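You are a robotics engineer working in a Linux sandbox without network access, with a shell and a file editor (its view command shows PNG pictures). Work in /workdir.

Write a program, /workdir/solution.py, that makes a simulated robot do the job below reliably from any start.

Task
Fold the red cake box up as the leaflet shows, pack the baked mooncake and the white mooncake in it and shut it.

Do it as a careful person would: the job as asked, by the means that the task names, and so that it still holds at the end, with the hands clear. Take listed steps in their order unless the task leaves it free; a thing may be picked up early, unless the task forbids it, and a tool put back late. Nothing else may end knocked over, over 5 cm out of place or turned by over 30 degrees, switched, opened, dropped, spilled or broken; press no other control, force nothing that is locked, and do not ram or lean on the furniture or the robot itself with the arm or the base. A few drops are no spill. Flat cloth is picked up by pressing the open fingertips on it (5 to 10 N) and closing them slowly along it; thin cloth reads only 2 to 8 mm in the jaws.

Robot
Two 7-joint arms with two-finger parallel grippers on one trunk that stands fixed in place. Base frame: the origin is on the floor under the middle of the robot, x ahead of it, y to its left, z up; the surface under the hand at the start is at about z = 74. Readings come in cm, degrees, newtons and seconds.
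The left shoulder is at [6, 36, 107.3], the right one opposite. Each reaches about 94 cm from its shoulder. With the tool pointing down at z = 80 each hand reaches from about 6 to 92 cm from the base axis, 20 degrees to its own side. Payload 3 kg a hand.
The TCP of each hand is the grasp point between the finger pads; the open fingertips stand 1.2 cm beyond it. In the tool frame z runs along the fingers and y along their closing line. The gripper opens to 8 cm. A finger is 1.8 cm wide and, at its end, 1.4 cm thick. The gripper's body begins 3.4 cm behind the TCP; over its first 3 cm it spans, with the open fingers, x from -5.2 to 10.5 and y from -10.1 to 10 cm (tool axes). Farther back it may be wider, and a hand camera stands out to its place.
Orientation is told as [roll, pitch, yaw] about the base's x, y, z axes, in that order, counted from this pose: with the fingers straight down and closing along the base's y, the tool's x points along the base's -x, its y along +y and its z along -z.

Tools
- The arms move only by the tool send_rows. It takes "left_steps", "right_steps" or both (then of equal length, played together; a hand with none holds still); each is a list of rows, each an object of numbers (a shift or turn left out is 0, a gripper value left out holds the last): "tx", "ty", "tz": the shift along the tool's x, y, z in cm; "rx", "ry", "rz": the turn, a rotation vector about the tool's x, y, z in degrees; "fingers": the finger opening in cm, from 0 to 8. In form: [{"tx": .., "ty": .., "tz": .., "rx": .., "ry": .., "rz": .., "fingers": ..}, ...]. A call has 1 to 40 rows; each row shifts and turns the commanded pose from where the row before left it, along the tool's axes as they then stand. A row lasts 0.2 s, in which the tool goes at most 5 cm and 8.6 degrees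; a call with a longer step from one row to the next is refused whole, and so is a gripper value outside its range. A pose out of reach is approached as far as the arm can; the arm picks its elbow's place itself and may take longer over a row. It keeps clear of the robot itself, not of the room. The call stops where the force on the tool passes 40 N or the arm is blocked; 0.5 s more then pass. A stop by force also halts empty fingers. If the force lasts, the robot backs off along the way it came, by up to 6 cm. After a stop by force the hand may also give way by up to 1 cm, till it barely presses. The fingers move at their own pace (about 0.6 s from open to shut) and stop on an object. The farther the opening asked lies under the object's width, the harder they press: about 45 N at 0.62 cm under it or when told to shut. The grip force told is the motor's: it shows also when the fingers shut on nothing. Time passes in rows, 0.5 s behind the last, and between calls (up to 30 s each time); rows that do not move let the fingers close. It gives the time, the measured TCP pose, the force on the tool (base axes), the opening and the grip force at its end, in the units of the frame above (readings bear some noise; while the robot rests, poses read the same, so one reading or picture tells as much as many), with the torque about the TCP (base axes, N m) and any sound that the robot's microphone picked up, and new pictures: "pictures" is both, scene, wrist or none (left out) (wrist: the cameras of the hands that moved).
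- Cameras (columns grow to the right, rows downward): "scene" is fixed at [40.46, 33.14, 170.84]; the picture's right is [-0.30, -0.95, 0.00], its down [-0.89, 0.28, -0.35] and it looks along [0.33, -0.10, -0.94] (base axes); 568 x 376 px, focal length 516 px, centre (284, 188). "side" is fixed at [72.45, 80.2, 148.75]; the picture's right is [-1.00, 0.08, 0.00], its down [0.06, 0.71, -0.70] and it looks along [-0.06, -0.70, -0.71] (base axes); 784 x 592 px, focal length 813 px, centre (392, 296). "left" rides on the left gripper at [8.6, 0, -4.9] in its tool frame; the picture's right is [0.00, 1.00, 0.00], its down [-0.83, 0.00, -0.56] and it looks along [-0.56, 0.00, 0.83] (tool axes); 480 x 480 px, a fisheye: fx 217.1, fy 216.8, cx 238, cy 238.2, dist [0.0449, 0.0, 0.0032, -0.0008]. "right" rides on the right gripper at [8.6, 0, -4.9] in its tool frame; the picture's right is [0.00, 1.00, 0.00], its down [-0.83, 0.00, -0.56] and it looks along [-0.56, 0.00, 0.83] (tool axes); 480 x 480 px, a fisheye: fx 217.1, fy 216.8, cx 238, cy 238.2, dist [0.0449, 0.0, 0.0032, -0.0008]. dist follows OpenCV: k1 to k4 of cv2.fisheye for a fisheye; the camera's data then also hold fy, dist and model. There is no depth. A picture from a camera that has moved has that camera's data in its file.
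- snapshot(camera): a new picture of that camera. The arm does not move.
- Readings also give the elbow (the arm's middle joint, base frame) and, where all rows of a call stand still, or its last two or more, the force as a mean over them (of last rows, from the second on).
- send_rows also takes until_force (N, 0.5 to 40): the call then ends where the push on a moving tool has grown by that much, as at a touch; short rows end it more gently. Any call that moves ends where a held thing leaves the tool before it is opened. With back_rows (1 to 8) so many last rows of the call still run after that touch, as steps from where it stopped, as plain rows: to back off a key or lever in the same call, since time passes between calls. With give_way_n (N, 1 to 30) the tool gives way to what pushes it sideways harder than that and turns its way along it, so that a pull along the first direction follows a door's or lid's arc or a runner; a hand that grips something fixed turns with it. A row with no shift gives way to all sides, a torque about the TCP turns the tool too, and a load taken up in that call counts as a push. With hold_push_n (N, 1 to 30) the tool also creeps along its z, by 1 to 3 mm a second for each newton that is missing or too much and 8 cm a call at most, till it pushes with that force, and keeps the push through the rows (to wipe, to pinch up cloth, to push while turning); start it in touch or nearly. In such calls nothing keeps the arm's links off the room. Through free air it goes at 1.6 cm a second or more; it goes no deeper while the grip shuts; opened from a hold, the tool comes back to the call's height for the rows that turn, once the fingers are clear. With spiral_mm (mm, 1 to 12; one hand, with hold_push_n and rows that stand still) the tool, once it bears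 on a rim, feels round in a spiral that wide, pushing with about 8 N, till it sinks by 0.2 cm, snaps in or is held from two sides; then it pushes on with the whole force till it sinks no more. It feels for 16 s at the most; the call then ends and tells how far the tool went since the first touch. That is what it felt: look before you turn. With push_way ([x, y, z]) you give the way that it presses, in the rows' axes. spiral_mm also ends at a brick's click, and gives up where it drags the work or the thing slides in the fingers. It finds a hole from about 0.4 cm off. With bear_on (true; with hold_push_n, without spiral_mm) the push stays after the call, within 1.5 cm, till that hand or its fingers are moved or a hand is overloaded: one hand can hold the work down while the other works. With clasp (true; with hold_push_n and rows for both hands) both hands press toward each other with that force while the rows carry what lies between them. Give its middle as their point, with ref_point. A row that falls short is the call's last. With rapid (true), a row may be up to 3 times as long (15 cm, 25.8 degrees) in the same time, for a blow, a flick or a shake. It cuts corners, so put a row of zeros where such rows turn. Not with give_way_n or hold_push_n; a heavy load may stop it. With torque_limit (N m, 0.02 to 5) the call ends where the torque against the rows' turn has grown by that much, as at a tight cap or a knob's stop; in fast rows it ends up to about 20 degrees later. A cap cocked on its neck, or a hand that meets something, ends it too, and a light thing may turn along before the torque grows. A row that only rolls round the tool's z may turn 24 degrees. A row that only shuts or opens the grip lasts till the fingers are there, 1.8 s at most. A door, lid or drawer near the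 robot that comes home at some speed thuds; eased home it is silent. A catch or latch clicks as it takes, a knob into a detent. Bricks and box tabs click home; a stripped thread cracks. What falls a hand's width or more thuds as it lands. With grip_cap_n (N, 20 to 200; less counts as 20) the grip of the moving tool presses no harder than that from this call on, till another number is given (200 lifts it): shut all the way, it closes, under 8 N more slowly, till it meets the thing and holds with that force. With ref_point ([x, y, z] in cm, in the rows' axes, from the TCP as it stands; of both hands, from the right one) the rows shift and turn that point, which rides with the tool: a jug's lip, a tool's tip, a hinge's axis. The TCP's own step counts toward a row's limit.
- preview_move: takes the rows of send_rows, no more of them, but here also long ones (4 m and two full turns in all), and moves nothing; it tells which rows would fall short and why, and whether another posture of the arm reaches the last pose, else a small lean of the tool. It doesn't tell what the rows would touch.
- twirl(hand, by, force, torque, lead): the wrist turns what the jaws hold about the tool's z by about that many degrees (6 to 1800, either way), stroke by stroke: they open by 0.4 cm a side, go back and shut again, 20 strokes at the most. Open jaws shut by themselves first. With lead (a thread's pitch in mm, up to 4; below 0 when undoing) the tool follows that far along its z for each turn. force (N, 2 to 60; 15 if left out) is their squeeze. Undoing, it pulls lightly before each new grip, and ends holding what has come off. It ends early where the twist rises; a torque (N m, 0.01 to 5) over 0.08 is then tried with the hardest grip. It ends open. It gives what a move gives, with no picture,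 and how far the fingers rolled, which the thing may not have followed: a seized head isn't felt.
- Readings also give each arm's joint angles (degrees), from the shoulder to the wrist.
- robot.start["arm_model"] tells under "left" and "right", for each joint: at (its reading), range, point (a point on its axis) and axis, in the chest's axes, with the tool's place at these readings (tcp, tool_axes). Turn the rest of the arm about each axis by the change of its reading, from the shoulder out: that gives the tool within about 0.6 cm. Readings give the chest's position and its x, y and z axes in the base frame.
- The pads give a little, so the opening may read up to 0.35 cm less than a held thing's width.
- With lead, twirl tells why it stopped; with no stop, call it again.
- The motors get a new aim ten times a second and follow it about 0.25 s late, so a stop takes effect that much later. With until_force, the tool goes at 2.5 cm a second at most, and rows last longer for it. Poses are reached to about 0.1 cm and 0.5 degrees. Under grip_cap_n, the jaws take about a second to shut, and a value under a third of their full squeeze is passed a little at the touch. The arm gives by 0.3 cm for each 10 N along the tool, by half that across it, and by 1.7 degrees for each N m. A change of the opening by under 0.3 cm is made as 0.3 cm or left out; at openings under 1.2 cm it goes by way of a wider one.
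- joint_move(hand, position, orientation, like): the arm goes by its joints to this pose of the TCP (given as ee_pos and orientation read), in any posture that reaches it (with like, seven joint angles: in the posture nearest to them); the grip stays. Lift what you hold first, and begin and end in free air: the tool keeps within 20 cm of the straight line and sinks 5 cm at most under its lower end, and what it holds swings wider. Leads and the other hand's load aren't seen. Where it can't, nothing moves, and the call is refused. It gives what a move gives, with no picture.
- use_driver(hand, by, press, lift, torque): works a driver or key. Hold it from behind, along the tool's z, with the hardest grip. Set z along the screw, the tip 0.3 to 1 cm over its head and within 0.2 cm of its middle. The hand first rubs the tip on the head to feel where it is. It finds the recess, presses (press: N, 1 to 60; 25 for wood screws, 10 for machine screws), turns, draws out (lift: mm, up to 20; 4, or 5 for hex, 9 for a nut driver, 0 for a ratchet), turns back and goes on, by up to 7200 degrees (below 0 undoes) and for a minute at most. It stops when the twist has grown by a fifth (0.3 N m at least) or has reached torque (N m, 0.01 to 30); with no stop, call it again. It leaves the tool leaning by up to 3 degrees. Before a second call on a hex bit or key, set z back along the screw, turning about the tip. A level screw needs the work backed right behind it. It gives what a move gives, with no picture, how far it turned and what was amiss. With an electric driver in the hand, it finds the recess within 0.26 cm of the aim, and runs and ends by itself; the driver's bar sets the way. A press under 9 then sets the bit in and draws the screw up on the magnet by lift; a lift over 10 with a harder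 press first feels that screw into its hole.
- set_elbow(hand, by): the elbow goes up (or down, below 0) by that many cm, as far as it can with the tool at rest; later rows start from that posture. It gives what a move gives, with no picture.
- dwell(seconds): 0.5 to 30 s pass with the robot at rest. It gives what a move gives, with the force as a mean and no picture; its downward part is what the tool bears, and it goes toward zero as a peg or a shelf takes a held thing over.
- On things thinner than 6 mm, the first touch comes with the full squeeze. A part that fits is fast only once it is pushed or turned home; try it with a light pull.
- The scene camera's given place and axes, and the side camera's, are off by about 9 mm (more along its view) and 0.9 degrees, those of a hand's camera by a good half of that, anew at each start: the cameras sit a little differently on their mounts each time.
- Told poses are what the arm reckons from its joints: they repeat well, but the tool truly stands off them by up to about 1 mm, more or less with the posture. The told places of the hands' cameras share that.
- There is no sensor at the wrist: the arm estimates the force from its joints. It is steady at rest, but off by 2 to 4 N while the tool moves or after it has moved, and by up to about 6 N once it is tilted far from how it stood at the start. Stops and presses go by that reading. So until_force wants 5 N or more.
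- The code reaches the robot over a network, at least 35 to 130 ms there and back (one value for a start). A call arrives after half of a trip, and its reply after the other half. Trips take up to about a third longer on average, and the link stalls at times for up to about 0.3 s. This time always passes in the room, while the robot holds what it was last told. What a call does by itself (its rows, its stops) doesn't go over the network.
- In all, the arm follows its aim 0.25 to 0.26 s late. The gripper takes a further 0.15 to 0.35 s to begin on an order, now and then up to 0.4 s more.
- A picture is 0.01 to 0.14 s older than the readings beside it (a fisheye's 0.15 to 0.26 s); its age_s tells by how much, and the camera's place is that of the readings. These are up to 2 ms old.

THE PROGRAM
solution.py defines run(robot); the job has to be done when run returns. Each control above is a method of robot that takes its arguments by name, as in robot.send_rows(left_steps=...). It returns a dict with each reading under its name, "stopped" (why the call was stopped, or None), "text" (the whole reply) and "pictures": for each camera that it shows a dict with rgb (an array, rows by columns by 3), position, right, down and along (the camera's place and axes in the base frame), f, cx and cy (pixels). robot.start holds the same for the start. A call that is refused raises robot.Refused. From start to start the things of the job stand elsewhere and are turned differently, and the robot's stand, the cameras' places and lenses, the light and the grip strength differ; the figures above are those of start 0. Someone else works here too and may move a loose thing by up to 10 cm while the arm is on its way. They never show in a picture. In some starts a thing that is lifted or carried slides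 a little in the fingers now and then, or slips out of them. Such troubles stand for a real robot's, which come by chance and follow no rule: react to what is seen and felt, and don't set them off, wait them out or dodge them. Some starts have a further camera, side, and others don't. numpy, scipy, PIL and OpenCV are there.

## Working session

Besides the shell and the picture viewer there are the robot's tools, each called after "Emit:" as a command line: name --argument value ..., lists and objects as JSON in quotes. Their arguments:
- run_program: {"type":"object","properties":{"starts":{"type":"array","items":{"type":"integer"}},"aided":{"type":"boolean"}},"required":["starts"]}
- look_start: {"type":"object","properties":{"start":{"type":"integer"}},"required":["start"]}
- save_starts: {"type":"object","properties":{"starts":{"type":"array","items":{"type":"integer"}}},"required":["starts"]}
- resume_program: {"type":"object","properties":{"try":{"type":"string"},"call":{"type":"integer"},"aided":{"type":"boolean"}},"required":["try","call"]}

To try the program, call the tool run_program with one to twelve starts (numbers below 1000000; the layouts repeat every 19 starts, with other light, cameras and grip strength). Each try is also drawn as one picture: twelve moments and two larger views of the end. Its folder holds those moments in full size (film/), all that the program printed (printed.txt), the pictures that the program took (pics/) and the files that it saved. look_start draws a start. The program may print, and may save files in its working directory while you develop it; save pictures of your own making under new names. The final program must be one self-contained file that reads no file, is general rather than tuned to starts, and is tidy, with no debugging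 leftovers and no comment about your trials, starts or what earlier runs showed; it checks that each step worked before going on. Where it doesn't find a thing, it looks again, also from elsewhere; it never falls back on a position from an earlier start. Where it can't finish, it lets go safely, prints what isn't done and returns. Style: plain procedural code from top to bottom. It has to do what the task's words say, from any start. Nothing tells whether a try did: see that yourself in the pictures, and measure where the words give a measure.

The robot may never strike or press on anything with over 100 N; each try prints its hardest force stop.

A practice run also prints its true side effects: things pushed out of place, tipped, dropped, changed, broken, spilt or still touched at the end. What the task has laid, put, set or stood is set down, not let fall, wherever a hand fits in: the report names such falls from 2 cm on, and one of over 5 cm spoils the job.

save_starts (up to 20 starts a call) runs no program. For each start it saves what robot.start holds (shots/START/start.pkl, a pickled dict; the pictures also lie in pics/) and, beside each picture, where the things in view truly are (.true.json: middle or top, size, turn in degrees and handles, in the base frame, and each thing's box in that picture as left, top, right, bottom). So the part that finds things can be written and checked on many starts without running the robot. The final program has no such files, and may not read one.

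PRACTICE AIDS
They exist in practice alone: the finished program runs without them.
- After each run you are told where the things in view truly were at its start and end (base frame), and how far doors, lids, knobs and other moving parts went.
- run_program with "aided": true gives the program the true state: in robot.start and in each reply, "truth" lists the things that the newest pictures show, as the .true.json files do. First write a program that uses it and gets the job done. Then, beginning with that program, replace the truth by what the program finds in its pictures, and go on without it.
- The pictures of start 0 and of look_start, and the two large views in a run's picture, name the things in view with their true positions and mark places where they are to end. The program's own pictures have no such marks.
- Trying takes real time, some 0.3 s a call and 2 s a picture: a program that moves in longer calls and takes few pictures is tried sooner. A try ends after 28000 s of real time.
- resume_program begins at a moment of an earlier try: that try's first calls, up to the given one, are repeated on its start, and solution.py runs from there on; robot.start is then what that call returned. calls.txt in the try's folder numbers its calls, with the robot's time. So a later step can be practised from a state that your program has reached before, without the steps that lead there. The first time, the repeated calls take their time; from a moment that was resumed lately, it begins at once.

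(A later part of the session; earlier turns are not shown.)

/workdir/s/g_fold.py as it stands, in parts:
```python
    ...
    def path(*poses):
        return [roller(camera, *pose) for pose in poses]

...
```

Emit:
run_program --starts '[1000,1001,1002,1003,1004,1005,1006,1007,1008,1009,1010,1011]' --aided false

```text
start 1000: the program ran to its end; ended at 987 s after 424 calls; force stops 0; side effects: none; picture: runs/061_start1000/film.png
truly, at the start (base frame, cm): red cake box middle [54.3, 3.5, 74.1], turned -60.0 degrees; baked mooncake middle [80.3, 39.6, 76.1], turned 123.0 degrees; red cake box inside top [54.4, 3.6, 74.3], turned -60.0 degrees; white mooncake middle [82.4, 30.8, 76.1], turned 123.0 degrees; red cake box front wall middle [46.4, -1.1, 74.1], turned to -0.0 degrees (shut 90.0, open 0.0); red cake box wall top middle [44.0, -2.4, 74.1], turned to -0.0 degrees (shut 90.0, open 0.0); red cake box inner wall middle [41.7, -3.8, 74.1], turned to 0.0 degrees (shut 90.0, open 0.0); red cake box right front ear middle [51.8, -10.7, 74.1], turned to -0.0 degrees (shut 90.0, open 0.0); red cake box right side middle [59.8, -6.1, 74.1], turned to 0.0 degrees (shut 90.0, open 0.0); red cake box left front ear middle [40.7, 8.4, 74.1], turned to -0.0 degrees (shut 90.0, open 0.0); red cake box left side middle [48.7, 13.1, 74.1], turned to 0.0 degrees (shut 90.0, open 0.0); red cake box back wall middle [62.1, 8.0, 74.1], turned to -0.0 degrees (shut 90.0, open 0.0); red cake box right back ear middle [67.6, -1.6, 74.1], turned to 0.0 degrees (shut 90.0, open 0.0); red cake box left back ear middle [56.6, 17.5, 74.1], turned to 0.0 degrees (shut 90.0, open 0.0); red cake box left lid wing middle [64.8, 21.1, 74.1], turned to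 0.0 degrees (shut 90.0, open 0.0); cake box leaflet middle [81.8, -6.6, 87.3], turned -137.0 degrees
truly, at the end (base frame, cm): red cake box middle [54.1, 20.2, 74.1], turned 20.0 degrees; baked mooncake middle [51.0, 19.2, 75.6], turned 140.0 degrees; red cake box inside top [54.1, 20.4, 74.3], turned 20.0 degrees; white mooncake middle [57.7, 21.6, 75.6], turned 147.0 degrees; red cake box back wall middle [51.9, 26.5, 76.6], turned to 89.3 degrees (shut 90.0, open 0.0)
truly, parts that move: red cake box front wall turns from 90 (shut) to 0 (open) degrees: -0 at the start, -0.2 to 91.3 on the way, 89.5 at the end; red cake box wall top turns from 90 (shut) to 0 (open) degrees: -0 at the start, -0.2 to 97.7 on the way, 82 at the end; red cake box inner wall turns from 90 (shut) to 0 (open) degrees: 0 at the start, 0 to 108.4 on the way, 97.1 at the end; red cake box right front ear turns from 90 (shut) to 0 (open) degrees: -0 at the start, -19 to 151.1 on the way, 89.6 at the end; red cake box right side turns from 90 (shut) to 0 (open) degrees: 0 at the start, 0 to 143.5 on the way, 90.6 at the end; red cake box left front ear turns from 90 (shut) to 0 (open) degrees: -0 at the start, -20.7 to 149.8 on the way, 89.6 at the end; red cake box left side turns from 90 (shut) to 0 (open) degrees: 0 at the start, 0 to 144.1 on the way, 89.3 at the end; red cake box back wall turns from 90 (shut) to 0 (open) degrees: -0 at the start, -0 to 90.6 on the way, 89.3 at the end
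The box is folded, packed and shut.

start 1001: the program ran to its end; ended at 979 s after 433 calls; force stops 0; side effects: none; picture: runs/061_start1001/film.png
truly, at the start (base frame, cm): red cake box middle [49.4, -31.2, 74.1], turned 94.0 degrees; baked mooncake middle [90.2, -31.5, 76.1], turned 7.0 degrees; red cake box inside top [49.2, -31.2, 74.3], turned 94.0 degrees; white mooncake middle [81.4, -29.5, 76.1], turned 7.0 degrees; red cake box left back ear middle [41.2, -42.8, 74.1], turned to 0.0 degrees (shut 90.0, open 0.0); cake box leaflet middle [56.8, -61.5, 87.3], turned -162.0 degrees; red cake box left lid wing middle [32.2, -42.4, 74.1], turned to 0.0 degrees (shut 90.0, open 0.0); red cake box right back ear middle [39.6, -20.8, 74.1], turned to 0.0 degrees (shut 90.0, open 0.0); red cake box left side middle [50.2, -42.2, 74.1], turned to 0.0 degrees (shut 90.0, open 0.0); red cake box right side middle [48.6, -20.1, 74.1], turned to 0.0 degrees (shut 90.0, open 0.0); red cake box back wall middle [40.3, -31.8, 74.1], turned to -0.0 degrees (shut 90.0, open 0.0); red cake box lid middle [31.8, -32.4, 74.1], turned to -0.0 degrees (shut 90.0, open 0.0); red cake box right lid wing middle [30.8, -22.5, 74.1], turned to 0.0 degrees (shut 90.0, open 0.0); red cake box right front ear middle [57.8, -19.5, 74.1], turned to -0.0 degrees (shut 90.0, open 0.0); red cake box lid flap middle [23.7, -33.0, 74.1], turned to 0.0 degrees (shut 90.0, open 0.0); red cake box left front ear middle [59.4, -41.5, 74.1], turned to -0.0 degrees (shut 90.0, open 0.0)
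truly, at the end (base frame, cm): red cake box middle [53.0, -24.9, 74.1], turned 0.0 degrees; baked mooncake middle [49.7, -24.7, 75.6], turned 7.0 degrees; red cake box inside top [53.0, -24.7, 74.3], turned 0.0 degrees; white mooncake middle [57.1, -24.6, 75.6], turned 3.0 degrees; cake box leaflet middle [56.8, -61.5, 87.3], turned -162.0 degrees; red cake box wall top middle [53.0, -31.3, 79.0], turned to 81.3 degrees (shut 90.0, open 0.0); red cake box left front ear middle [47.3, -31.3, 76.6], turned to 89.6 degrees (shut 90.0, open 0.0)
truly, parts that move: red cake box left back ear turns from 90 (shut) to 0 (open) degrees: 0 at the start, -26.3 to 172 on the way, 89.4 at the end; red cake box left lid wing turns from 90 (shut) to 0 (open) degrees: 0 at the start, 0 to 172 on the way, 91.5 at the end; red cake box right back ear turns from 90 (shut) to 0 (open) degrees: 0 at the start, -19.4 to 172 on the way, 89.4 at the end; red cake box left side turns from 90 (shut) to 0 (open) degrees: 0 at the start, 0 to 146.3 on the way, 89.8 at the end; red cake box right side turns from 90 (shut) to 0 (open) degrees: 0 at the start, 0 to 143.7 on the way, 89.6 at the end; red cake box back wall turns from 90 (shut) to 0 (open) degrees: -0 at the start, -0 to 90.5 on the way, 87.3 at the end; red cake box lid turns from 90 (shut) to 0 (open) degrees: -0 at the start, -1.4 to 91.4 on the way, 91.4 at the end; red cake box right lid wing turns from 90 (shut) to 0 (open) degrees: 0 at the start, 0 to 172 on the way, 97.1 at the end
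The box is folded, packed and shut.

start 1002: the program ran to its end; ended at 917 s after 413 calls; force stops 0; side effects: none; picture: runs/061_start1002/film.png
truly, at the start (base frame, cm): red cake box middle [57.8, -19.3, 74.1], turned 93.0 degrees; baked mooncake middle [88.3, -30.0, 76.1], turned -90.0 degrees; red cake box inside top [57.6, -19.3, 74.3], turned 93.0 degrees; white mooncake middle [91.4, -21.6, 76.1], turned -90.0 degrees; red cake box left lid wing middle [40.5, -30.3, 74.1], turned to 0.0 degrees (shut 90.0, open 0.0); cake box leaflet middle [60.3, -53.8, 87.3], turned 169.0 degrees; red cake box left back ear middle [49.4, -30.9, 74.1], turned to 0.0 degrees (shut 90.0, open 0.0); red cake box right back ear middle [48.1, -8.8, 74.1], turned to 0.0 degrees (shut 90.0, open 0.0); red cake box left side middle [58.4, -30.4, 74.1], turned to 0.0 degrees (shut 90.0, open 0.0); red cake box right side middle [57.2, -8.3, 74.1], turned to -0.0 degrees (shut 90.0, open 0.0); red cake box lid middle [40.2, -20.3, 74.1], turned to -0.0 degrees (shut 90.0, open 0.0); red cake box right lid wing middle [39.3, -10.4, 74.1], turned to 0.0 degrees (shut 90.0, open 0.0); red cake box lid flap middle [32.1, -20.8, 74.1], turned to 0.0 degrees (shut 90.0, open 0.0); red cake box back wall middle [48.7, -19.8, 74.1], turned to -0.0 degrees (shut 90.0, open 0.0); red cake box right front ear middle [66.4, -7.7, 74.1], turned to -0.0 degrees (shut 90.0, open 0.0); red cake box left front ear middle [67.7, -29.8, 74.1], turned to -0.0 degrees (shut 90.0, open 0.0)
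truly, at the end (base frame, cm): red cake box middle [53.0, -19.1, 74.1], turned -1.0 degrees; baked mooncake middle [49.4, -18.9, 75.6], turned -96.0 degrees; red cake box inside top [53.0, -18.9, 74.3], turned -1.0 degrees; white mooncake middle [56.9, -18.9, 75.6], turned -106.0 degrees; cake box leaflet middle [60.3, -53.9, 87.3], turned 169.0 degrees; red cake box wall top middle [52.9, -25.5, 79.0], turned to 80.7 degrees (shut 90.0, open 0.0); red cake box left front ear middle [47.1, -25.4, 76.6], turned to 89.6 degrees (shut 90.0, open 0.0); red cake box front wall middle [52.9, -25.8, 76.6], turned to 89.5 degrees (shut 90.0, open 0.0)
truly, parts that move: red cake box left lid wing turns from 90 (shut) to 0 (open) degrees: 0 at the start, 0 to 172 on the way, 90.7 at the end; red cake box left back ear turns from 90 (shut) to 0 (open) degrees: 0 at the start, -25.3 to 172 on the way, 89.5 at the end; red cake box right back ear turns from 90 (shut) to 0 (open) degrees: 0 at the start, -18.2 to 169.5 on the way, 89.5 at the end; red cake box left side turns from 90 (shut) to 0 (open) degrees: 0 at the start, 0 to 145.9 on the way, 89.2 at the end; red cake box right side turns from 90 (shut) to 0 (open) degrees: -0 at the start, -0 to 143.2 on the way, 90.6 at the end; red cake box lid turns from 90 (shut) to 0 (open) degrees: -0 at the start, -1.3 to 91.7 on the way, 91.7 at the end; red cake box right lid wing turns from 90 (shut) to 0 (open) degrees: 0 at the start, 0 to 172 on the way, 95.2 at the end; red cake box lid flap turns from 90 (shut) to 0 (open) degrees: 0 at the start, 0 to 109.9 on the way, 88.3 at the end
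The box is folded, packed and shut.

start 1003: the program ran to its end; ended at 963 s after 442 calls; force stops 0; side effects: none; picture: runs/061_start1003/film.png
truly, at the start (base frame, cm): red cake box middle [57.4, -13.9, 74.1], turned -103.0 degrees; baked mooncake middle [92.6, -15.5, 76.1], turned 94.0 degrees; red cake box inside top [57.6, -14.0, 74.3], turned -103.0 degrees; white mooncake middle [90.1, -24.1, 76.1], turned 94.0 degrees; red cake box right front ear middle [45.9, -22.5, 74.1], turned to -0.0 degrees (shut 90.0, open 0.0); red cake box right side middle [54.9, -24.7, 74.1], turned to 0.0 degrees (shut 90.0, open 0.0); cake box leaflet middle [68.4, -42.2, 87.3], turned 179.0 degrees; red cake box right back ear middle [63.6, -26.8, 74.1], turned to 0.0 degrees (shut 90.0, open 0.0); red cake box left front ear middle [51.0, -1.0, 74.1], turned to -0.0 degrees (shut 90.0, open 0.0); red cake box front wall middle [48.6, -11.8, 74.1], turned to -0.0 degrees (shut 90.0, open 0.0); red cake box wall top middle [45.9, -11.2, 74.1], turned to -0.0 degrees (shut 90.0, open 0.0); red cake box inner wall middle [43.3, -10.6, 74.1], turned to 0.0 degrees (shut 90.0, open 0.0); red cake box left side middle [60.0, -3.2, 74.1], turned to 0.0 degrees (shut 90.0, open 0.0); red cake box left back ear middle [68.8, -5.3, 74.1], turned to 0.0 degrees (shut 90.0, open 0.0); red cake box back wall middle [66.3, -16.1, 74.1], turned to -0.0 degrees (shut 90.0, open 0.0); red cake box right lid wing middle [72.5, -27.8, 74.1], turned to 0.0 degrees (shut 90.0, open 0.0)
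truly, at the end (base frame, cm): red cake box middle [53.1, -9.4, 74.1], turned 0.0 degrees; baked mooncake middle [49.3, -9.2, 75.6], turned 75.0 degrees; red cake box inside top [53.1, -9.2, 74.3], turned 0.0 degrees; white mooncake middle [56.7, -9.3, 75.6], turned 82.0 degrees; cake box leaflet middle [68.4, -42.3, 87.3], turned 179.0 degrees; red cake box wall top middle [53.1, -15.7, 79.0], turned to 81.7 degrees (shut 90.0, open 0.0); red cake box left front ear middle [47.4, -15.7, 76.5], turned to 89.6 degrees (shut 90.0, open 0.0)
truly, parts that move: red cake box right front ear turns from 90 (shut) to 0 (open) degrees: -0 at the start, -24.6 to 154.6 on the way, 89.6 at the end; red cake box right side turns from 90 (shut) to 0 (open) degrees: 0 at the start, 0 to 145.7 on the way, 89.2 at the end; red cake box right back ear turns from 90 (shut) to 0 (open) degrees: 0 at the start, -24.6 to 172 on the way, 89.5 at the end; red cake box left front ear turns from 90 (shut) to 0 (open) degrees: -0 at the start, -19 to 155.3 on the way, 89.6 at the end; red cake box front wall turns from 90 (shut) to 0 (open) degrees: -0 at the start, -0 to 91.3 on the way, 89.5 at the end; red cake box wall top turns from 90 (shut) to 0 (open) degrees: -0 at the start, -0 to 98 on the way, 81.7 at the end; red cake box inner wall turns from 90 (shut) to 0 (open) degrees: 0 at the start, 0 to 106.8 on the way, 97.3 at the end; red cake box left side turns from 90 (shut) to 0 (open) degrees: 0 at the start, 0 to 143.5 on the way, 90.9 at the end
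The box is folded, packed and shut.

start 1004: the program ran to its end; ended at 1062 s after 446 calls; force stops 0; side effects: none; picture: runs/061_start1004/film.png
truly, at the start (base frame, cm): red cake box middle [48.0, 9.9, 74.1], turned -62.0 degrees; baked mooncake middle [85.1, 31.7, 76.1], turned -70.0 degrees; red cake box inside top [48.1, 10.0, 74.3], turned -62.0 degrees; white mooncake middle [85.2, 40.7, 76.1], turned -70.0 degrees; cake box leaflet middle [80.9, -1.6, 87.3], turned -136.0 degrees; red cake box right back ear middle [61.1, 4.3, 74.1], turned to 0.0 degrees (shut 90.0, open 0.0); red cake box left back ear middle [50.8, 23.9, 74.1], turned to 0.0 degrees (shut 90.0, open 0.0); red cake box left lid wing middle [59.2, 27.0, 74.1], turned to 0.0 degrees (shut 90.0, open 0.0); red cake box right lid wing middle [68.5, 9.3, 74.1], turned to 0.0 degrees (shut 90.0, open 0.0); red cake box right side middle [53.1, 0.1, 74.1], turned to 0.0 degrees (shut 90.0, open 0.0); red cake box left side middle [42.8, 19.7, 74.1], turned to -0.0 degrees (shut 90.0, open 0.0); red cake box back wall middle [56.0, 14.1, 74.1], turned to -0.0 degrees (shut 90.0, open 0.0); red cake box right front ear middle [44.9, -4.2, 74.1], turned to -0.0 degrees (shut 90.0, open 0.0); red cake box lid middle [63.6, 18.0, 74.1], turned to -0.0 degrees (shut 90.0, open 0.0); red cake box left front ear middle [34.7, 15.4, 74.1], turned to -0.0 degrees (shut 90.0, open 0.0); red cake box lid flap middle [70.8, 21.8, 74.1], turned to 0.0 degrees (shut 90.0, open 0.0)
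truly, at the end (base frame, cm): red cake box middle [54.3, 20.3, 74.1], turned 20.0 degrees; baked mooncake middle [51.1, 19.2, 75.6], turned -47.0 degrees; red cake box inside top [54.2, 20.4, 74.3], turned 20.0 degrees; white mooncake middle [58.0, 21.7, 75.6], turned -54.0 degrees
truly, parts that move: red cake box right back ear turns from 90 (shut) to 0 (open) degrees: 0 at the start, -19.3 to 170.5 on the way, 89.5 at the end; red cake box left back ear turns from 90 (shut) to 0 (open) degrees: 0 at the start, -19.1 to 172 on the way, 89.5 at the end; red cake box left lid wing turns from 90 (shut) to 0 (open) degrees: 0 at the start, 0 to 172 on the way, 92 at the end; red cake box right lid wing turns from 90 (shut) to 0 (open) degrees: 0 at the start, 0 to 172 on the way, 97.6 at the end; red cake box right side turns from 90 (shut) to 0 (open) degrees: 0 at the start, 0 to 143.7 on the way, 90.9 at the end; red cake box left side turns from 90 (shut) to 0 (open) degrees: -0 at the start, -0 to 143.6 on the way, 89.3 at the end; red cake box back wall turns from 90 (shut) to 0 (open) degrees: -0 at the start, -0 to 90.5 on the way, 89.2 at the end; red cake box right front ear turns from 90 (shut) to 0 (open) degrees: -0 at the start, -19.4 to 146.7 on the way, 89.6 at the end
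The box is folded, packed and shut.

start 1005: the program ran to its end; ended at 935 s after 427 calls; force stops 0; side effects: none; picture: runs/061_start1005/film.png
truly, at the start (base frame, cm): red cake box middle [60.0, -2.8, 74.1], turned 78.0 degrees; baked mooncake middle [86.9, -24.6, 76.1], turned -83.0 degrees; red cake box inside top [59.9, -2.8, 74.3], turned 78.0 degrees; white mooncake middle [89.0, -15.8, 76.1], turned -83.0 degrees; cake box leaflet middle [52.7, -37.5, 87.3], turned 174.0 degrees; red cake box right lid wing middle [44.6, 10.7, 74.1], turned to 0.0 degrees (shut 90.0, open 0.0); red cake box right back ear middle [53.5, 9.9, 74.1], turned to 0.0 degrees (shut 90.0, open 0.0); red cake box lid middle [42.8, 0.9, 74.1], turned to -0.0 degrees (shut 90.0, open 0.0); red cake box back wall middle [51.1, -0.9, 74.1], turned to -0.0 degrees (shut 90.0, open 0.0); red cake box lid flap middle [34.9, 2.6, 74.1], turned to 0.0 degrees (shut 90.0, open 0.0); red cake box right side middle [62.4, 8.0, 74.1], turned to 0.0 degrees (shut 90.0, open 0.0); red cake box left lid wing middle [40.4, -8.8, 74.1], turned to 0.0 degrees (shut 90.0, open 0.0); red cake box left back ear middle [48.9, -11.7, 74.1], turned to 0.0 degrees (shut 90.0, open 0.0); red cake box left side middle [57.7, -13.6, 74.1], turned to 0.0 degrees (shut 90.0, open 0.0); red cake box right front ear middle [71.4, 6.0, 74.1], turned to -0.0 degrees (shut 90.0, open 0.0); red cake box front wall middle [68.9, -4.7, 74.1], turned to -0.0 degrees (shut 90.0, open 0.0)
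truly, at the end (base frame, cm): red cake box middle [53.0, 0.5, 74.1], turned 0.0 degrees; baked mooncake middle [49.4, 0.6, 75.6], turned -90.0 degrees; red cake box inside top [52.9, 0.6, 74.3], turned 0.0 degrees; white mooncake middle [56.7, 0.7, 75.6], turned -102.0 degrees; cake box leaflet middle [52.7, -37.5, 87.3], turned 174.0 degrees
truly, parts that move: red cake box right lid wing turns from 90 (shut) to 0 (open) degrees: 0 at the start, 0 to 172 on the way, 97.3 at the end; red cake box right back ear turns from 90 (shut) to 0 (open) degrees: 0 at the start, -18.4 to 172 on the way, 89.5 at the end; red cake box lid turns from 90 (shut) to 0 (open) degrees: -0 at the start, -1.3 to 91.6 on the way, 91.6 at the end; red cake box back wall turns from 90 (shut) to 0 (open) degrees: -0 at the start, -0 to 90.5 on the way, 89.3 at the end; red cake box lid flap turns from 90 (shut) to 0 (open) degrees: 0 at the start, 0 to 109.7 on the way, 88.4 at the end; red cake box right side turns from 90 (shut) to 0 (open) degrees: 0 at the start, 0 to 143.2 on the way, 89.2 at the end; red cake box left lid wing turns from 90 (shut) to 0 (open) degrees: 0 at the start, 0 to 172 on the way, 91.2 at the end; red cake box left back ear turns from 90 (shut) to 0 (open) degrees: 0 at the start, -27.9 to 171.1 on the way, 89.5 at the end
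The box is folded, packed and shut.

start 1006: the program ran to its end; ended at 1057 s after 463 calls; force stops 0; side effects: none; picture: runs/061_start1006/film.png
truly, at the start (base frame, cm): red cake box middle [60.1, -0.4, 74.1], turned 67.0 degrees; baked mooncake middle [88.7, -8.9, 76.1], turned -58.0 degrees; red cake box inside top [59.9, -0.3, 74.3], turned 67.0 degrees; white mooncake middle [86.9, -0.1, 76.1], turned -58.0 degrees; cake box leaflet middle [60.1, -32.1, 87.3], turned -178.0 degrees; red cake box right back ear middle [56.1, 13.3, 74.1], turned to 0.0 degrees (shut 90.0, open 0.0); red cake box right side middle [64.4, 9.8, 74.1], turned to -0.0 degrees (shut 90.0, open 0.0); red cake box left side middle [55.7, -10.5, 74.1], turned to -0.0 degrees (shut 90.0, open 0.0); red cake box right lid wing middle [47.6, 15.9, 74.1], turned to 0.0 degrees (shut 90.0, open 0.0); red cake box right front ear middle [72.9, 6.1, 74.1], turned to -0.0 degrees (shut 90.0, open 0.0); red cake box left front ear middle [64.2, -14.2, 74.1], turned to -0.0 degrees (shut 90.0, open 0.0); red cake box left back ear middle [47.4, -7.0, 74.1], turned to 0.0 degrees (shut 90.0, open 0.0); red cake box back wall middle [51.7, 3.2, 74.1], turned to -0.0 degrees (shut 90.0, open 0.0); red cake box lid middle [43.9, 6.6, 74.1], turned to -0.0 degrees (shut 90.0, open 0.0); red cake box front wall middle [68.4, -4.0, 74.1], turned to -0.0 degrees (shut 90.0, open 0.0); red cake box wall top middle [70.9, -5.1, 74.1], turned to -0.0 degrees (shut 90.0, open 0.0)
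truly, at the end (base frame, cm): red cake box middle [52.5, 0.3, 74.1], turned 0.0 degrees; baked mooncake middle [49.1, 0.6, 75.6], turned -75.0 degrees; red cake box inside top [52.5, 0.5, 74.3], turned 0.0 degrees; white mooncake middle [56.0, 0.3, 75.6], turned -46.0 degrees; cake box leaflet middle [60.1, -32.1, 87.3], turned -178.0 degrees
truly, parts that move: red cake box right back ear turns from 90 (shut) to 0 (open) degrees: 0 at the start, -21.4 to 172 on the way, 89.4 at the end; red cake box right side turns from 90 (shut) to 0 (open) degrees: -0 at the start, -0 to 144.3 on the way, 90.4 at the end; red cake box left side turns from 90 (shut) to 0 (open) degrees: -0 at the start, -0 to 145.6 on the way, 90.6 at the end; red cake box right lid wing turns from 90 (shut) to 0 (open) degrees: 0 at the start, 0 to 172 on the way, 95.2 at the end; red cake box right front ear turns from 90 (shut) to 0 (open) degrees: -0 at the start, -21.4 to 154.4 on the way, 89.6 at the end; red cake box left front ear turns from 90 (shut) to 0 (open) degrees: -0 at the start, -24.2 to 155.2 on the way, 89.6 at the end; red cake box left back ear turns from 90 (shut) to 0 (open) degrees: 0 at the start, -24.2 to 172 on the way, 89.4 at the end; red cake box back wall turns from 90 (shut) to 0 (open) degrees: -0 at the start, -0 to 90.7 on the way, 87.3 at the end
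The box is folded, packed and shut.

start 1007: the program ran to its end; ended at 995 s after 416 calls; force stops 0; side effects: none; picture: runs/061_start1007/film.png
truly, at the start (base frame, cm): red cake box middle [63.1, 10.4, 74.1], turned 142.0 degrees; baked mooncake middle [89.4, 37.1, 76.1], turned 36.0 degrees; red cake box inside top [63.0, 10.3, 74.3], turned 142.0 degrees; white mooncake middle [80.7, 34.6, 76.1], turned 36.0 degrees; red cake box lid flap middle [47.3, -9.9, 74.1], turned to 0.0 degrees (shut 90.0, open 0.0); red cake box lid middle [52.3, -3.5, 74.1], turned to -0.0 degrees (shut 90.0, open 0.0); red cake box right lid wing middle [44.2, 2.4, 74.1], turned to 0.0 degrees (shut 90.0, open 0.0); red cake box left lid wing middle [60.0, -9.9, 74.1], turned to 0.0 degrees (shut 90.0, open 0.0); red cake box back wall middle [57.6, 3.2, 74.1], turned to -0.0 degrees (shut 90.0, open 0.0); red cake box right front ear middle [60.1, 24.5, 74.1], turned to -0.0 degrees (shut 90.0, open 0.0); red cake box right back ear middle [48.9, 10.1, 74.1], turned to 0.0 degrees (shut 90.0, open 0.0); red cake box left back ear middle [66.3, -3.5, 74.1], turned to 0.0 degrees (shut 90.0, open 0.0); red cake box right side middle [54.4, 17.2, 74.1], turned to 0.0 degrees (shut 90.0, open 0.0); red cake box left side middle [71.9, 3.6, 74.1], turned to 0.0 degrees (shut 90.0, open 0.0); red cake box wall top middle [70.4, 19.7, 74.1], turned to -0.0 degrees (shut 90.0, open 0.0); red cake box front wall middle [68.7, 17.6, 74.1], turned to -0.0 degrees (shut 90.0, open 0.0)
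truly, at the end (base frame, cm): red cake box middle [53.9, 20.1, 74.1], turned 20.0 degrees; baked mooncake middle [50.6, 19.0, 75.6], turned 57.0 degrees; red cake box inside top [53.9, 20.2, 74.3], turned 20.0 degrees; white mooncake middle [57.5, 21.8, 75.6], turned 57.0 degrees
truly, parts that move: red cake box lid flap turns from 90 (shut) to 0 (open) degrees: 0 at the start, 0 to 107.9 on the way, 87.9 at the end; red cake box lid turns from 90 (shut) to 0 (open) degrees: -0 at the start, -1.2 to 92.1 on the way, 92.1 at the end; red cake box right lid wing turns from 90 (shut) to 0 (open) degrees: 0 at the start, 0 to 172 on the way, 97.6 at the end; red cake box left lid wing turns from 90 (shut) to 0 (open) degrees: 0 at the start, 0 to 172 on the way, 91.5 at the end; red cake box back wall turns from 90 (shut) to 0 (open) degrees: -0 at the start, -0 to 90.5 on the way, 89 at the end; red cake box right front ear turns from 90 (shut) to 0 (open) degrees: -0 at the start, -17.1 to 152.6 on the way, 89.6 at the end; red cake box right back ear turns from 90 (shut) to 0 (open) degrees: 0 at the start, -17.1 to 170.8 on the way, 89.5 at the end; red cake box left back ear turns from 90 (shut) to 0 (open) degrees: 0 at the start, -19.2 to 172 on the way, 89.5 at the end
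The box is folded, packed and shut.

start 1008: the program ran to its end; ended at 943 s after 421 calls; force stops 0; side effects: none; picture: runs/061_start1008/film.png
truly, at the start (base frame, cm): red cake box middle [54.7, -5.1, 74.1], turned 52.0 degrees; baked mooncake middle [89.3, -16.1, 76.1], turned -21.0 degrees; red cake box inside top [54.6, -5.0, 74.3], turned 52.0 degrees; white mooncake middle [82.5, -10.1, 76.1], turned -21.0 degrees; red cake box left front ear middle [55.3, -19.5, 74.1], turned to -0.0 degrees (shut 90.0, open 0.0); red cake box left side middle [47.9, -13.8, 74.1], turned to -0.0 degrees (shut 90.0, open 0.0); red cake box left back ear middle [40.8, -8.3, 74.1], turned to 0.0 degrees (shut 90.0, open 0.0); cake box leaflet middle [70.7, -37.2, 87.3], turned 175.0 degrees; red cake box front wall middle [61.9, -10.7, 74.1], turned to -0.0 degrees (shut 90.0, open 0.0); red cake box wall top middle [64.1, -12.4, 74.1], turned to -0.0 degrees (shut 90.0, open 0.0); red cake box inner wall middle [66.2, -14.0, 74.1], turned to -0.0 degrees (shut 90.0, open 0.0); red cake box right back ear middle [54.4, 9.2, 74.1], turned to 0.0 degrees (shut 90.0, open 0.0); red cake box right lid wing middle [46.7, 13.8, 74.1], turned to 0.0 degrees (shut 90.0, open 0.0); red cake box back wall middle [47.6, 0.5, 74.1], turned to -0.0 degrees (shut 90.0, open 0.0); red cake box left lid wing middle [34.5, -2.0, 74.1], turned to 0.0 degrees (shut 90.0, open 0.0); red cake box lid middle [40.8, 5.7, 74.1], turned to -0.0 degrees (shut 90.0, open 0.0)
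truly, at the end (base frame, cm): red cake box middle [52.5, 0.7, 74.1], turned 0.0 degrees; baked mooncake middle [48.9, 1.0, 75.6], turned -39.0 degrees; red cake box inside top [52.5, 0.9, 74.3], turned 0.0 degrees; white mooncake middle [56.3, 1.2, 75.6], turned -41.0 degrees; cake box leaflet middle [70.7, -37.2, 87.3], turned 175.0 degrees
truly, parts that move: red cake box left front ear turns from 90 (shut) to 0 (open) degrees: -0 at the start, -29.3 to 153.8 on the way, 89.6 at the end; red cake box left side turns from 90 (shut) to 0 (open) degrees: -0 at the start, -0 to 147.6 on the way, 90.4 at the end; red cake box left back ear turns from 90 (shut) to 0 (open) degrees: 0 at the start, -29.3 to 170 on the way, 89.6 at the end; red cake box front wall turns from 90 (shut) to 0 (open) degrees: -0 at the start, -0 to 91.3 on the way, 89.4 at the end; red cake box wall top turns from 90 (shut) to 0 (open) degrees: -0 at the start, -0 to 97.6 on the way, 86.9 at the end; red cake box inner wall turns from 90 (shut) to 0 (open) degrees: -0 at the start, -0 to 106.7 on the way, 92.2 at the end; red cake box right back ear turns from 90 (shut) to 0 (open) degrees: 0 at the start, -15.3 to 172 on the way, 89.5 at the end; red cake box right lid wing turns from 90 (shut) to 0 (open) degrees: 0 at the start, 0 to 172 on the way, 92.9 at the end
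The box is folded, packed and shut.

start 1009: the program ran to its end; ended at 1013 s after 441 calls; force stops 0; side effects: none; picture: runs/061_start1009/film.png
truly, at the start (base frame, cm): red cake box middle [63.2, -2.5, 74.1], turned 62.0 degrees; baked mooncake middle [88.7, 8.4, 76.1], turned 104.0 degrees; red cake box inside top [63.1, -2.4, 74.3], turned 62.0 degrees; white mooncake middle [87.9, -0.5, 76.1], turned 104.0 degrees; cake box leaflet middle [55.3, -30.1, 87.3], turned 179.0 degrees; red cake box left front ear middle [66.3, -16.6, 74.1], turned to -0.0 degrees (shut 90.0, open 0.0); red cake box left side middle [58.1, -12.3, 74.1], turned to 0.0 degrees (shut 90.0, open 0.0); red cake box right lid wing middle [52.0, 14.7, 74.1], turned to 0.0 degrees (shut 90.0, open 0.0); red cake box left back ear middle [50.1, -8.1, 74.1], turned to 0.0 degrees (shut 90.0, open 0.0); red cake box right back ear middle [60.3, 11.5, 74.1], turned to 0.0 degrees (shut 90.0, open 0.0); red cake box lid middle [47.6, 5.7, 74.1], turned to -0.0 degrees (shut 90.0, open 0.0); red cake box front wall middle [71.3, -6.7, 74.1], turned to -0.0 degrees (shut 90.0, open 0.0); red cake box wall top middle [73.7, -8.0, 74.1], turned to -0.0 degrees (shut 90.0, open 0.0); red cake box lid flap middle [40.4, 9.4, 74.1], turned to 0.0 degrees (shut 90.0, open 0.0); red cake box inner wall middle [76.1, -9.2, 74.1], turned to -0.0 degrees (shut 90.0, open 0.0); red cake box back wall middle [55.2, 1.7, 74.1], turned to -0.0 degrees (shut 90.0, open 0.0)
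truly, at the end (base frame, cm): red cake box middle [52.5, 5.5, 74.1], turned 0.0 degrees; baked mooncake middle [48.9, 5.9, 75.6], turned 129.0 degrees; red cake box inside top [52.5, 5.7, 74.3], turned 0.0 degrees; white mooncake middle [56.0, 5.8, 75.6], turned 135.0 degrees; cake box leaflet middle [55.3, -30.1, 87.3], turned 179.0 degrees; red cake box left back ear middle [46.6, 11.9, 76.5], turned to 89.4 degrees (shut 90.0, open 0.0); red cake box back wall middle [52.5, 12.3, 76.6], turned to 87.3 degrees (shut 90.0, open 0.0)
truly, parts that move: red cake box left front ear turns from 90 (shut) to 0 (open) degrees: -0 at the start, -24.1 to 156.7 on the way, 89.6 at the end; red cake box left side turns from 90 (shut) to 0 (open) degrees: 0 at the start, 0 to 145.6 on the way, 90.3 at the end; red cake box right lid wing turns from 90 (shut) to 0 (open) degrees: 0 at the start, 0 to 172 on the way, 97.6 at the end; red cake box left back ear turns from 90 (shut) to 0 (open) degrees: 0 at the start, -24.1 to 172 on the way, 89.4 at the end; red cake box right back ear turns from 90 (shut) to 0 (open) degrees: 0 at the start, -16.9 to 171.9 on the way, 89.4 at the end; red cake box lid turns from 90 (shut) to 0 (open) degrees: -0 at the start, -1.3 to 92 on the way, 92 at the end; red cake box front wall turns from 90 (shut) to 0 (open) degrees: -0 at the start, -0 to 91.4 on the way, 89.5 at the end; red cake box wall top turns from 90 (shut) to 0 (open) degrees: -0 at the start, -0 to 97.8 on the way, 82.2 at the end
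The box is folded, packed and shut.

start 1010: the program ran to its end; ended at 1026 s after 448 calls; force stops 1, the hardest at 40 N; side effects: none; picture: runs/061_start1010/film.png
truly, at the start (base frame, cm): red cake box middle [59.9, 14.1, 74.1], turned 117.0 degrees; baked mooncake middle [85.0, 38.8, 76.1], turned 113.0 degrees; red cake box inside top [59.7, 14.0, 74.3], turned 117.0 degrees; white mooncake middle [85.5, 29.8, 76.1], turned 113.0 degrees; red cake box left lid wing middle [48.3, -2.9, 74.1], turned to 0.0 degrees (shut 90.0, open 0.0); red cake box left back ear middle [56.8, 0.2, 74.1], turned to 0.0 degrees (shut 90.0, open 0.0); red cake box lid middle [44.1, 6.2, 74.1], turned to -0.0 degrees (shut 90.0, open 0.0); red cake box lid flap middle [36.9, 2.6, 74.1], turned to 0.0 degrees (shut 90.0, open 0.0); red cake box back wall middle [51.8, 10.0, 74.1], turned to -0.0 degrees (shut 90.0, open 0.0); red cake box left side middle [64.8, 4.2, 74.1], turned to 0.0 degrees (shut 90.0, open 0.0); red cake box right lid wing middle [39.4, 15.0, 74.1], turned to 0.0 degrees (shut 90.0, open 0.0); red cake box right back ear middle [46.9, 19.9, 74.1], turned to 0.0 degrees (shut 90.0, open 0.0); red cake box right side middle [54.9, 24.0, 74.1], turned to 0.0 degrees (shut 90.0, open 0.0); red cake box left front ear middle [73.1, 8.3, 74.1], turned to -0.0 degrees (shut 90.0, open 0.0); cake box leaflet middle [84.4, -1.9, 87.3], turned -137.0 degrees; red cake box right front ear middle [63.2, 28.1, 74.1], turned to -0.0 degrees (shut 90.0, open 0.0)
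truly, at the end (base frame, cm): red cake box middle [52.5, 24.6, 74.1], turned 19.0 degrees; baked mooncake middle [49.2, 23.8, 75.6], turned 130.0 degrees; red cake box inside top [52.5, 24.7, 74.3], turned 19.0 degrees; white mooncake middle [56.1, 26.2, 75.6], turned 137.0 degrees; red cake box back wall middle [50.3, 30.9, 76.6], turned to 87.4 degrees (shut 90.0, open 0.0)
truly, parts that move: red cake box left lid wing turns from 90 (shut) to 0 (open) degrees: 0 at the start, 0 to 172 on the way, 90.8 at the end; red cake box left back ear turns from 90 (shut) to 0 (open) degrees: 0 at the start, -18 to 171.8 on the way, 89.6 at the end; red cake box lid turns from 90 (shut) to 0 (open) degrees: -0 at the start, -1.4 to 93.2 on the way, 93.2 at the end; red cake box lid flap turns from 90 (shut) to 0 (open) degrees: 0 at the start, 0 to 106.7 on the way, 86.5 at the end; red cake box back wall turns from 90 (shut) to 0 (open) degrees: -0 at the start, -0 to 90.5 on the way, 87.4 at the end; red cake box left side turns from 90 (shut) to 0 (open) degrees: 0 at the start, 0 to 143.1 on the way, 89.3 at the end; red cake box right lid wing turns from 90 (shut) to 0 (open) degrees: 0 at the start, 0 to 172 on the way, 95.4 at the end; red cake box right back ear turns from 90 (shut) to 0 (open) degrees: 0 at the start, -16.5 to 171.7 on the way, 89.4 at the end
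The box is folded, packed and shut.

start 1011: the program ran to its end; ended at 1052 s after 474 calls; force stops 0; side effects: none; picture: runs/061_start1011/film.png
truly, at the start (base frame, cm): red cake box middle [59.8, -20.6, 74.1], turned 71.0 degrees; baked mooncake middle [86.9, -19.0, 76.1], turned 99.0 degrees; red cake box inside top [59.7, -20.5, 74.3], turned 71.0 degrees; white mooncake middle [85.2, -27.8, 76.1], turned 99.0 degrees; red cake box right lid wing middle [46.1, -5.4, 74.1], turned to 0.0 degrees (shut 90.0, open 0.0); red cake box right back ear middle [54.8, -7.2, 74.1], turned to 0.0 degrees (shut 90.0, open 0.0); cake box leaflet middle [57.9, -48.3, 87.3], turned -174.0 degrees; red cake box left back ear middle [47.7, -28.2, 74.1], turned to 0.0 degrees (shut 90.0, open 0.0); red cake box left lid wing middle [39.6, -24.3, 74.1], turned to 0.0 degrees (shut 90.0, open 0.0); red cake box left side middle [56.3, -31.1, 74.1], turned to 0.0 degrees (shut 90.0, open 0.0); red cake box right side middle [63.4, -10.1, 74.1], turned to 0.0 degrees (shut 90.0, open 0.0); red cake box lid middle [43.1, -14.9, 74.1], turned to -0.0 degrees (shut 90.0, open 0.0); red cake box back wall middle [51.2, -17.7, 74.1], turned to -0.0 degrees (shut 90.0, open 0.0); red cake box lid flap middle [35.5, -12.3, 74.1], turned to 0.0 degrees (shut 90.0, open 0.0); red cake box left front ear middle [65.0, -34.0, 74.1], turned to -0.0 degrees (shut 90.0, open 0.0); red cake box right front ear middle [72.1, -13.1, 74.1], turned to -0.0 degrees (shut 90.0, open 0.0)
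truly, at the end (base frame, cm): red cake box middle [53.0, -9.3, 74.1], turned 0.0 degrees; baked mooncake middle [49.5, -9.3, 75.6], turned 86.0 degrees; red cake box inside top [53.0, -9.2, 74.3], turned 0.0 degrees; white mooncake middle [57.0, -9.6, 75.6], turned 93.0 degrees; cake box leaflet middle [57.9, -48.3, 87.3], turned -174.0 degrees; red cake box wall top middle [53.0, -15.7, 79.0], turned to 81.0 degrees (shut 90.0, open 0.0); red cake box left front ear middle [47.2, -15.6, 76.6], turned to 89.6 degrees (shut 90.0, open 0.0)
truly, parts that move: red cake box right lid wing turns from 90 (shut) to 0 (open) degrees: 0 at the start, 0 to 172 on the way, 97.5 at the end; red cake box right back ear turns from 90 (shut) to 0 (open) degrees: 0 at the start, -15.8 to 170 on the way, 89.6 at the end; red cake box left back ear turns from 90 (shut) to 0 (open) degrees: 0 at the start, -24.5 to 172 on the way, 89.5 at the end; red cake box left lid wing turns from 90 (shut) to 0 (open) degrees: 0 at the start, 0 to 172 on the way, 91.7 at the end; red cake box left side turns from 90 (shut) to 0 (open) degrees: 0 at the start, 0 to 145.6 on the way, 89.3 at the end; red cake box right side turns from 90 (shut) to 0 (open) degrees: 0 at the start, 0 to 142.2 on the way, 90.6 at the end; red cake box lid turns from 90 (shut) to 0 (open) degrees: -0 at the start, -1.3 to 91.9 on the way, 91.9 at the end; red cake box back wall turns from 90 (shut) to 0 (open) degrees: -0 at the start, -0 to 90.5 on the way, 89.3 at the end
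The box is folded, packed and shut.
```

```bash
cd /workdir; cmp solution.py w/sol_061.py && echo same; ls runs/061_start1000 runs/061_start1000/film; python -c "
from PIL import Image;print(Image.open('runs/061_start1000/film.png').size)"; head -5 runs/061_start1000/calls.txt | cut -c1-200
```

```text
same
runs/061_start1000:
calls.txt
film
film.png
pics
printed.txt
solution.py

runs/061_start1000/film:
00_0s.png
01_33s.png
02_64s.png
03_102s.png
04_154s.png
05_219s.png
06_345s.png
07_476s.png
08_621s.png
09_739s.png
10_865s.png
11_987s.png
(1280, 1000)
1 1.0 s send_rows
2 4.8 s send_rows
3 6.5 s joint_move
4 10.8 s send_rows
5 10.9 s snapshot
```

View /workdir/runs/061_start1010/film.png

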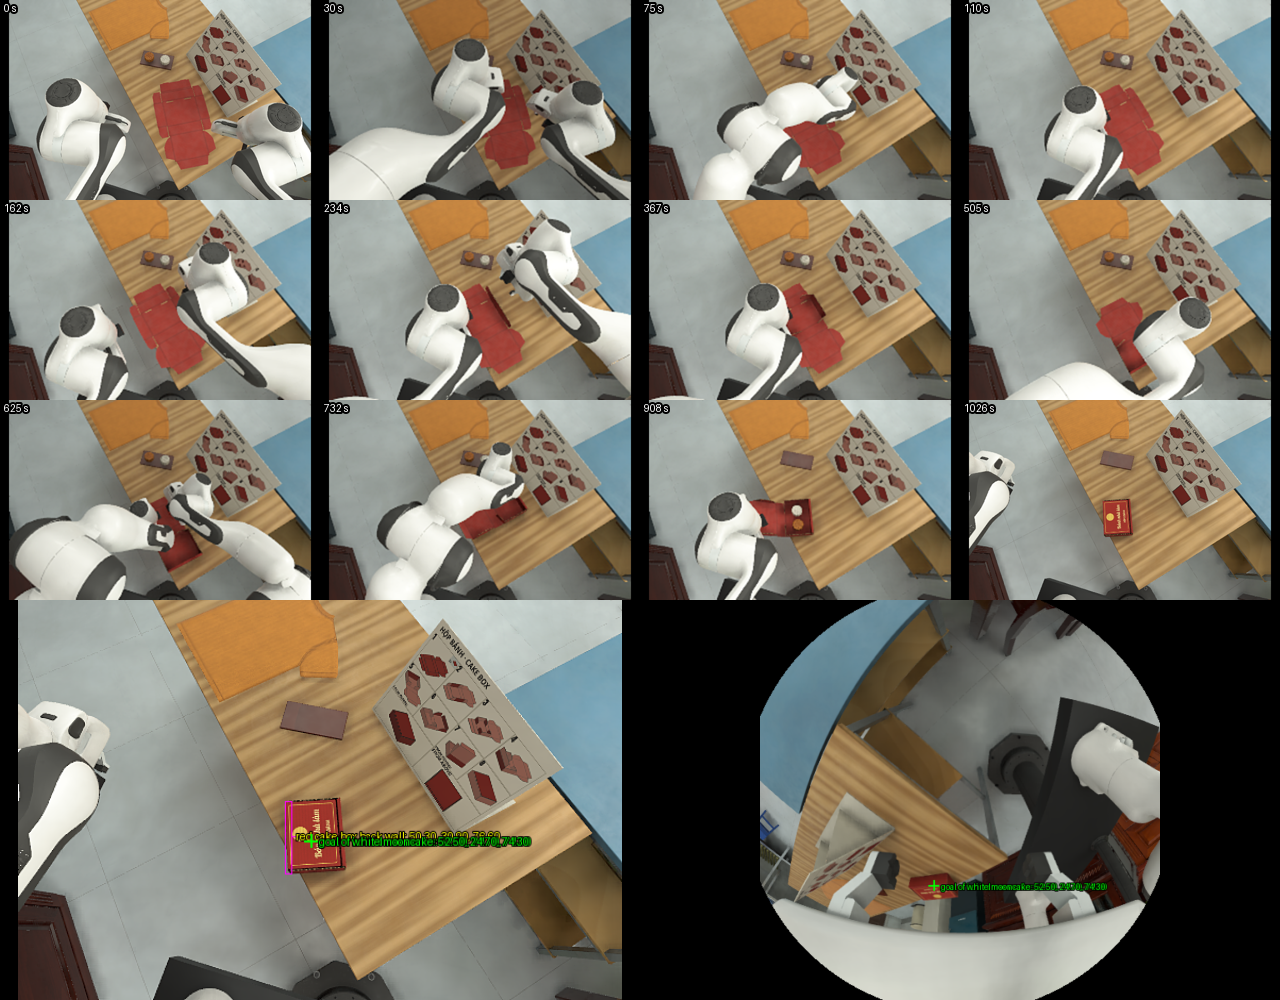

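```bash
cd /workdir; ls runs/061_start1000/pics | tail -6; cat > w/ends.py <<'EOF'
import sys,glob,os,json,numpy as np,cv2
from PIL import Image,ImageDraw
run=sys.argv[1]; tiles=[]
for d in sorted(glob.glob('/workdir/runs/%s_start*'%run)):
    ps=sorted(glob.glob(d+'/pics/*.png'),key=lambda p:int(os.path.basename(p).split('_')[0]))[-2:]
    t=Image.new('RGB',(440,220))
    for k,p in enumerate(ps):
        im=Image.open(p).convert('RGB'); a=np.float32(im)
        m=np.uint8((a[...,0]>60)&(a[...,1]<0.45*a[...,0])&(a[...,2]>0.68*a[...,1]))
        m=cv2.morphologyEx(m,cv2.MORPH_CLOSE,np.ones((9,9)))
        n,l,s,c=cv2.connectedComponentsWithStats(m)
        j=1+np.argmax([s[i,4]/(1+np.hypot(c[i,0]-240,c[i,1]-200)/60)**2 for i in range(1,n)]); x,y=c[j]
        t.paste(im.crop((int(x-80),int(y-80),int(x+80),int(y+80))).resize((220,220),Image.LANCZOS),(220*k,0))
    ImageDraw.Draw(t).text((3,3),d.split('start')[-1],fill=(255,255,0)); tiles.append(t)
W=Image.new('RGB',(1320,220*((len(tiles)+2)//3)))
for i,t in enumerate(tiles): W.paste(t,(440*(i%3),220*(i//3)))
W.save('/workdir/w/ends_%s.png'%run)
EOF
python w/ends.py 061
```

```text
442_right.json
442_right.png
475_left.json
475_left.png
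476_right.json
476_right.png
```

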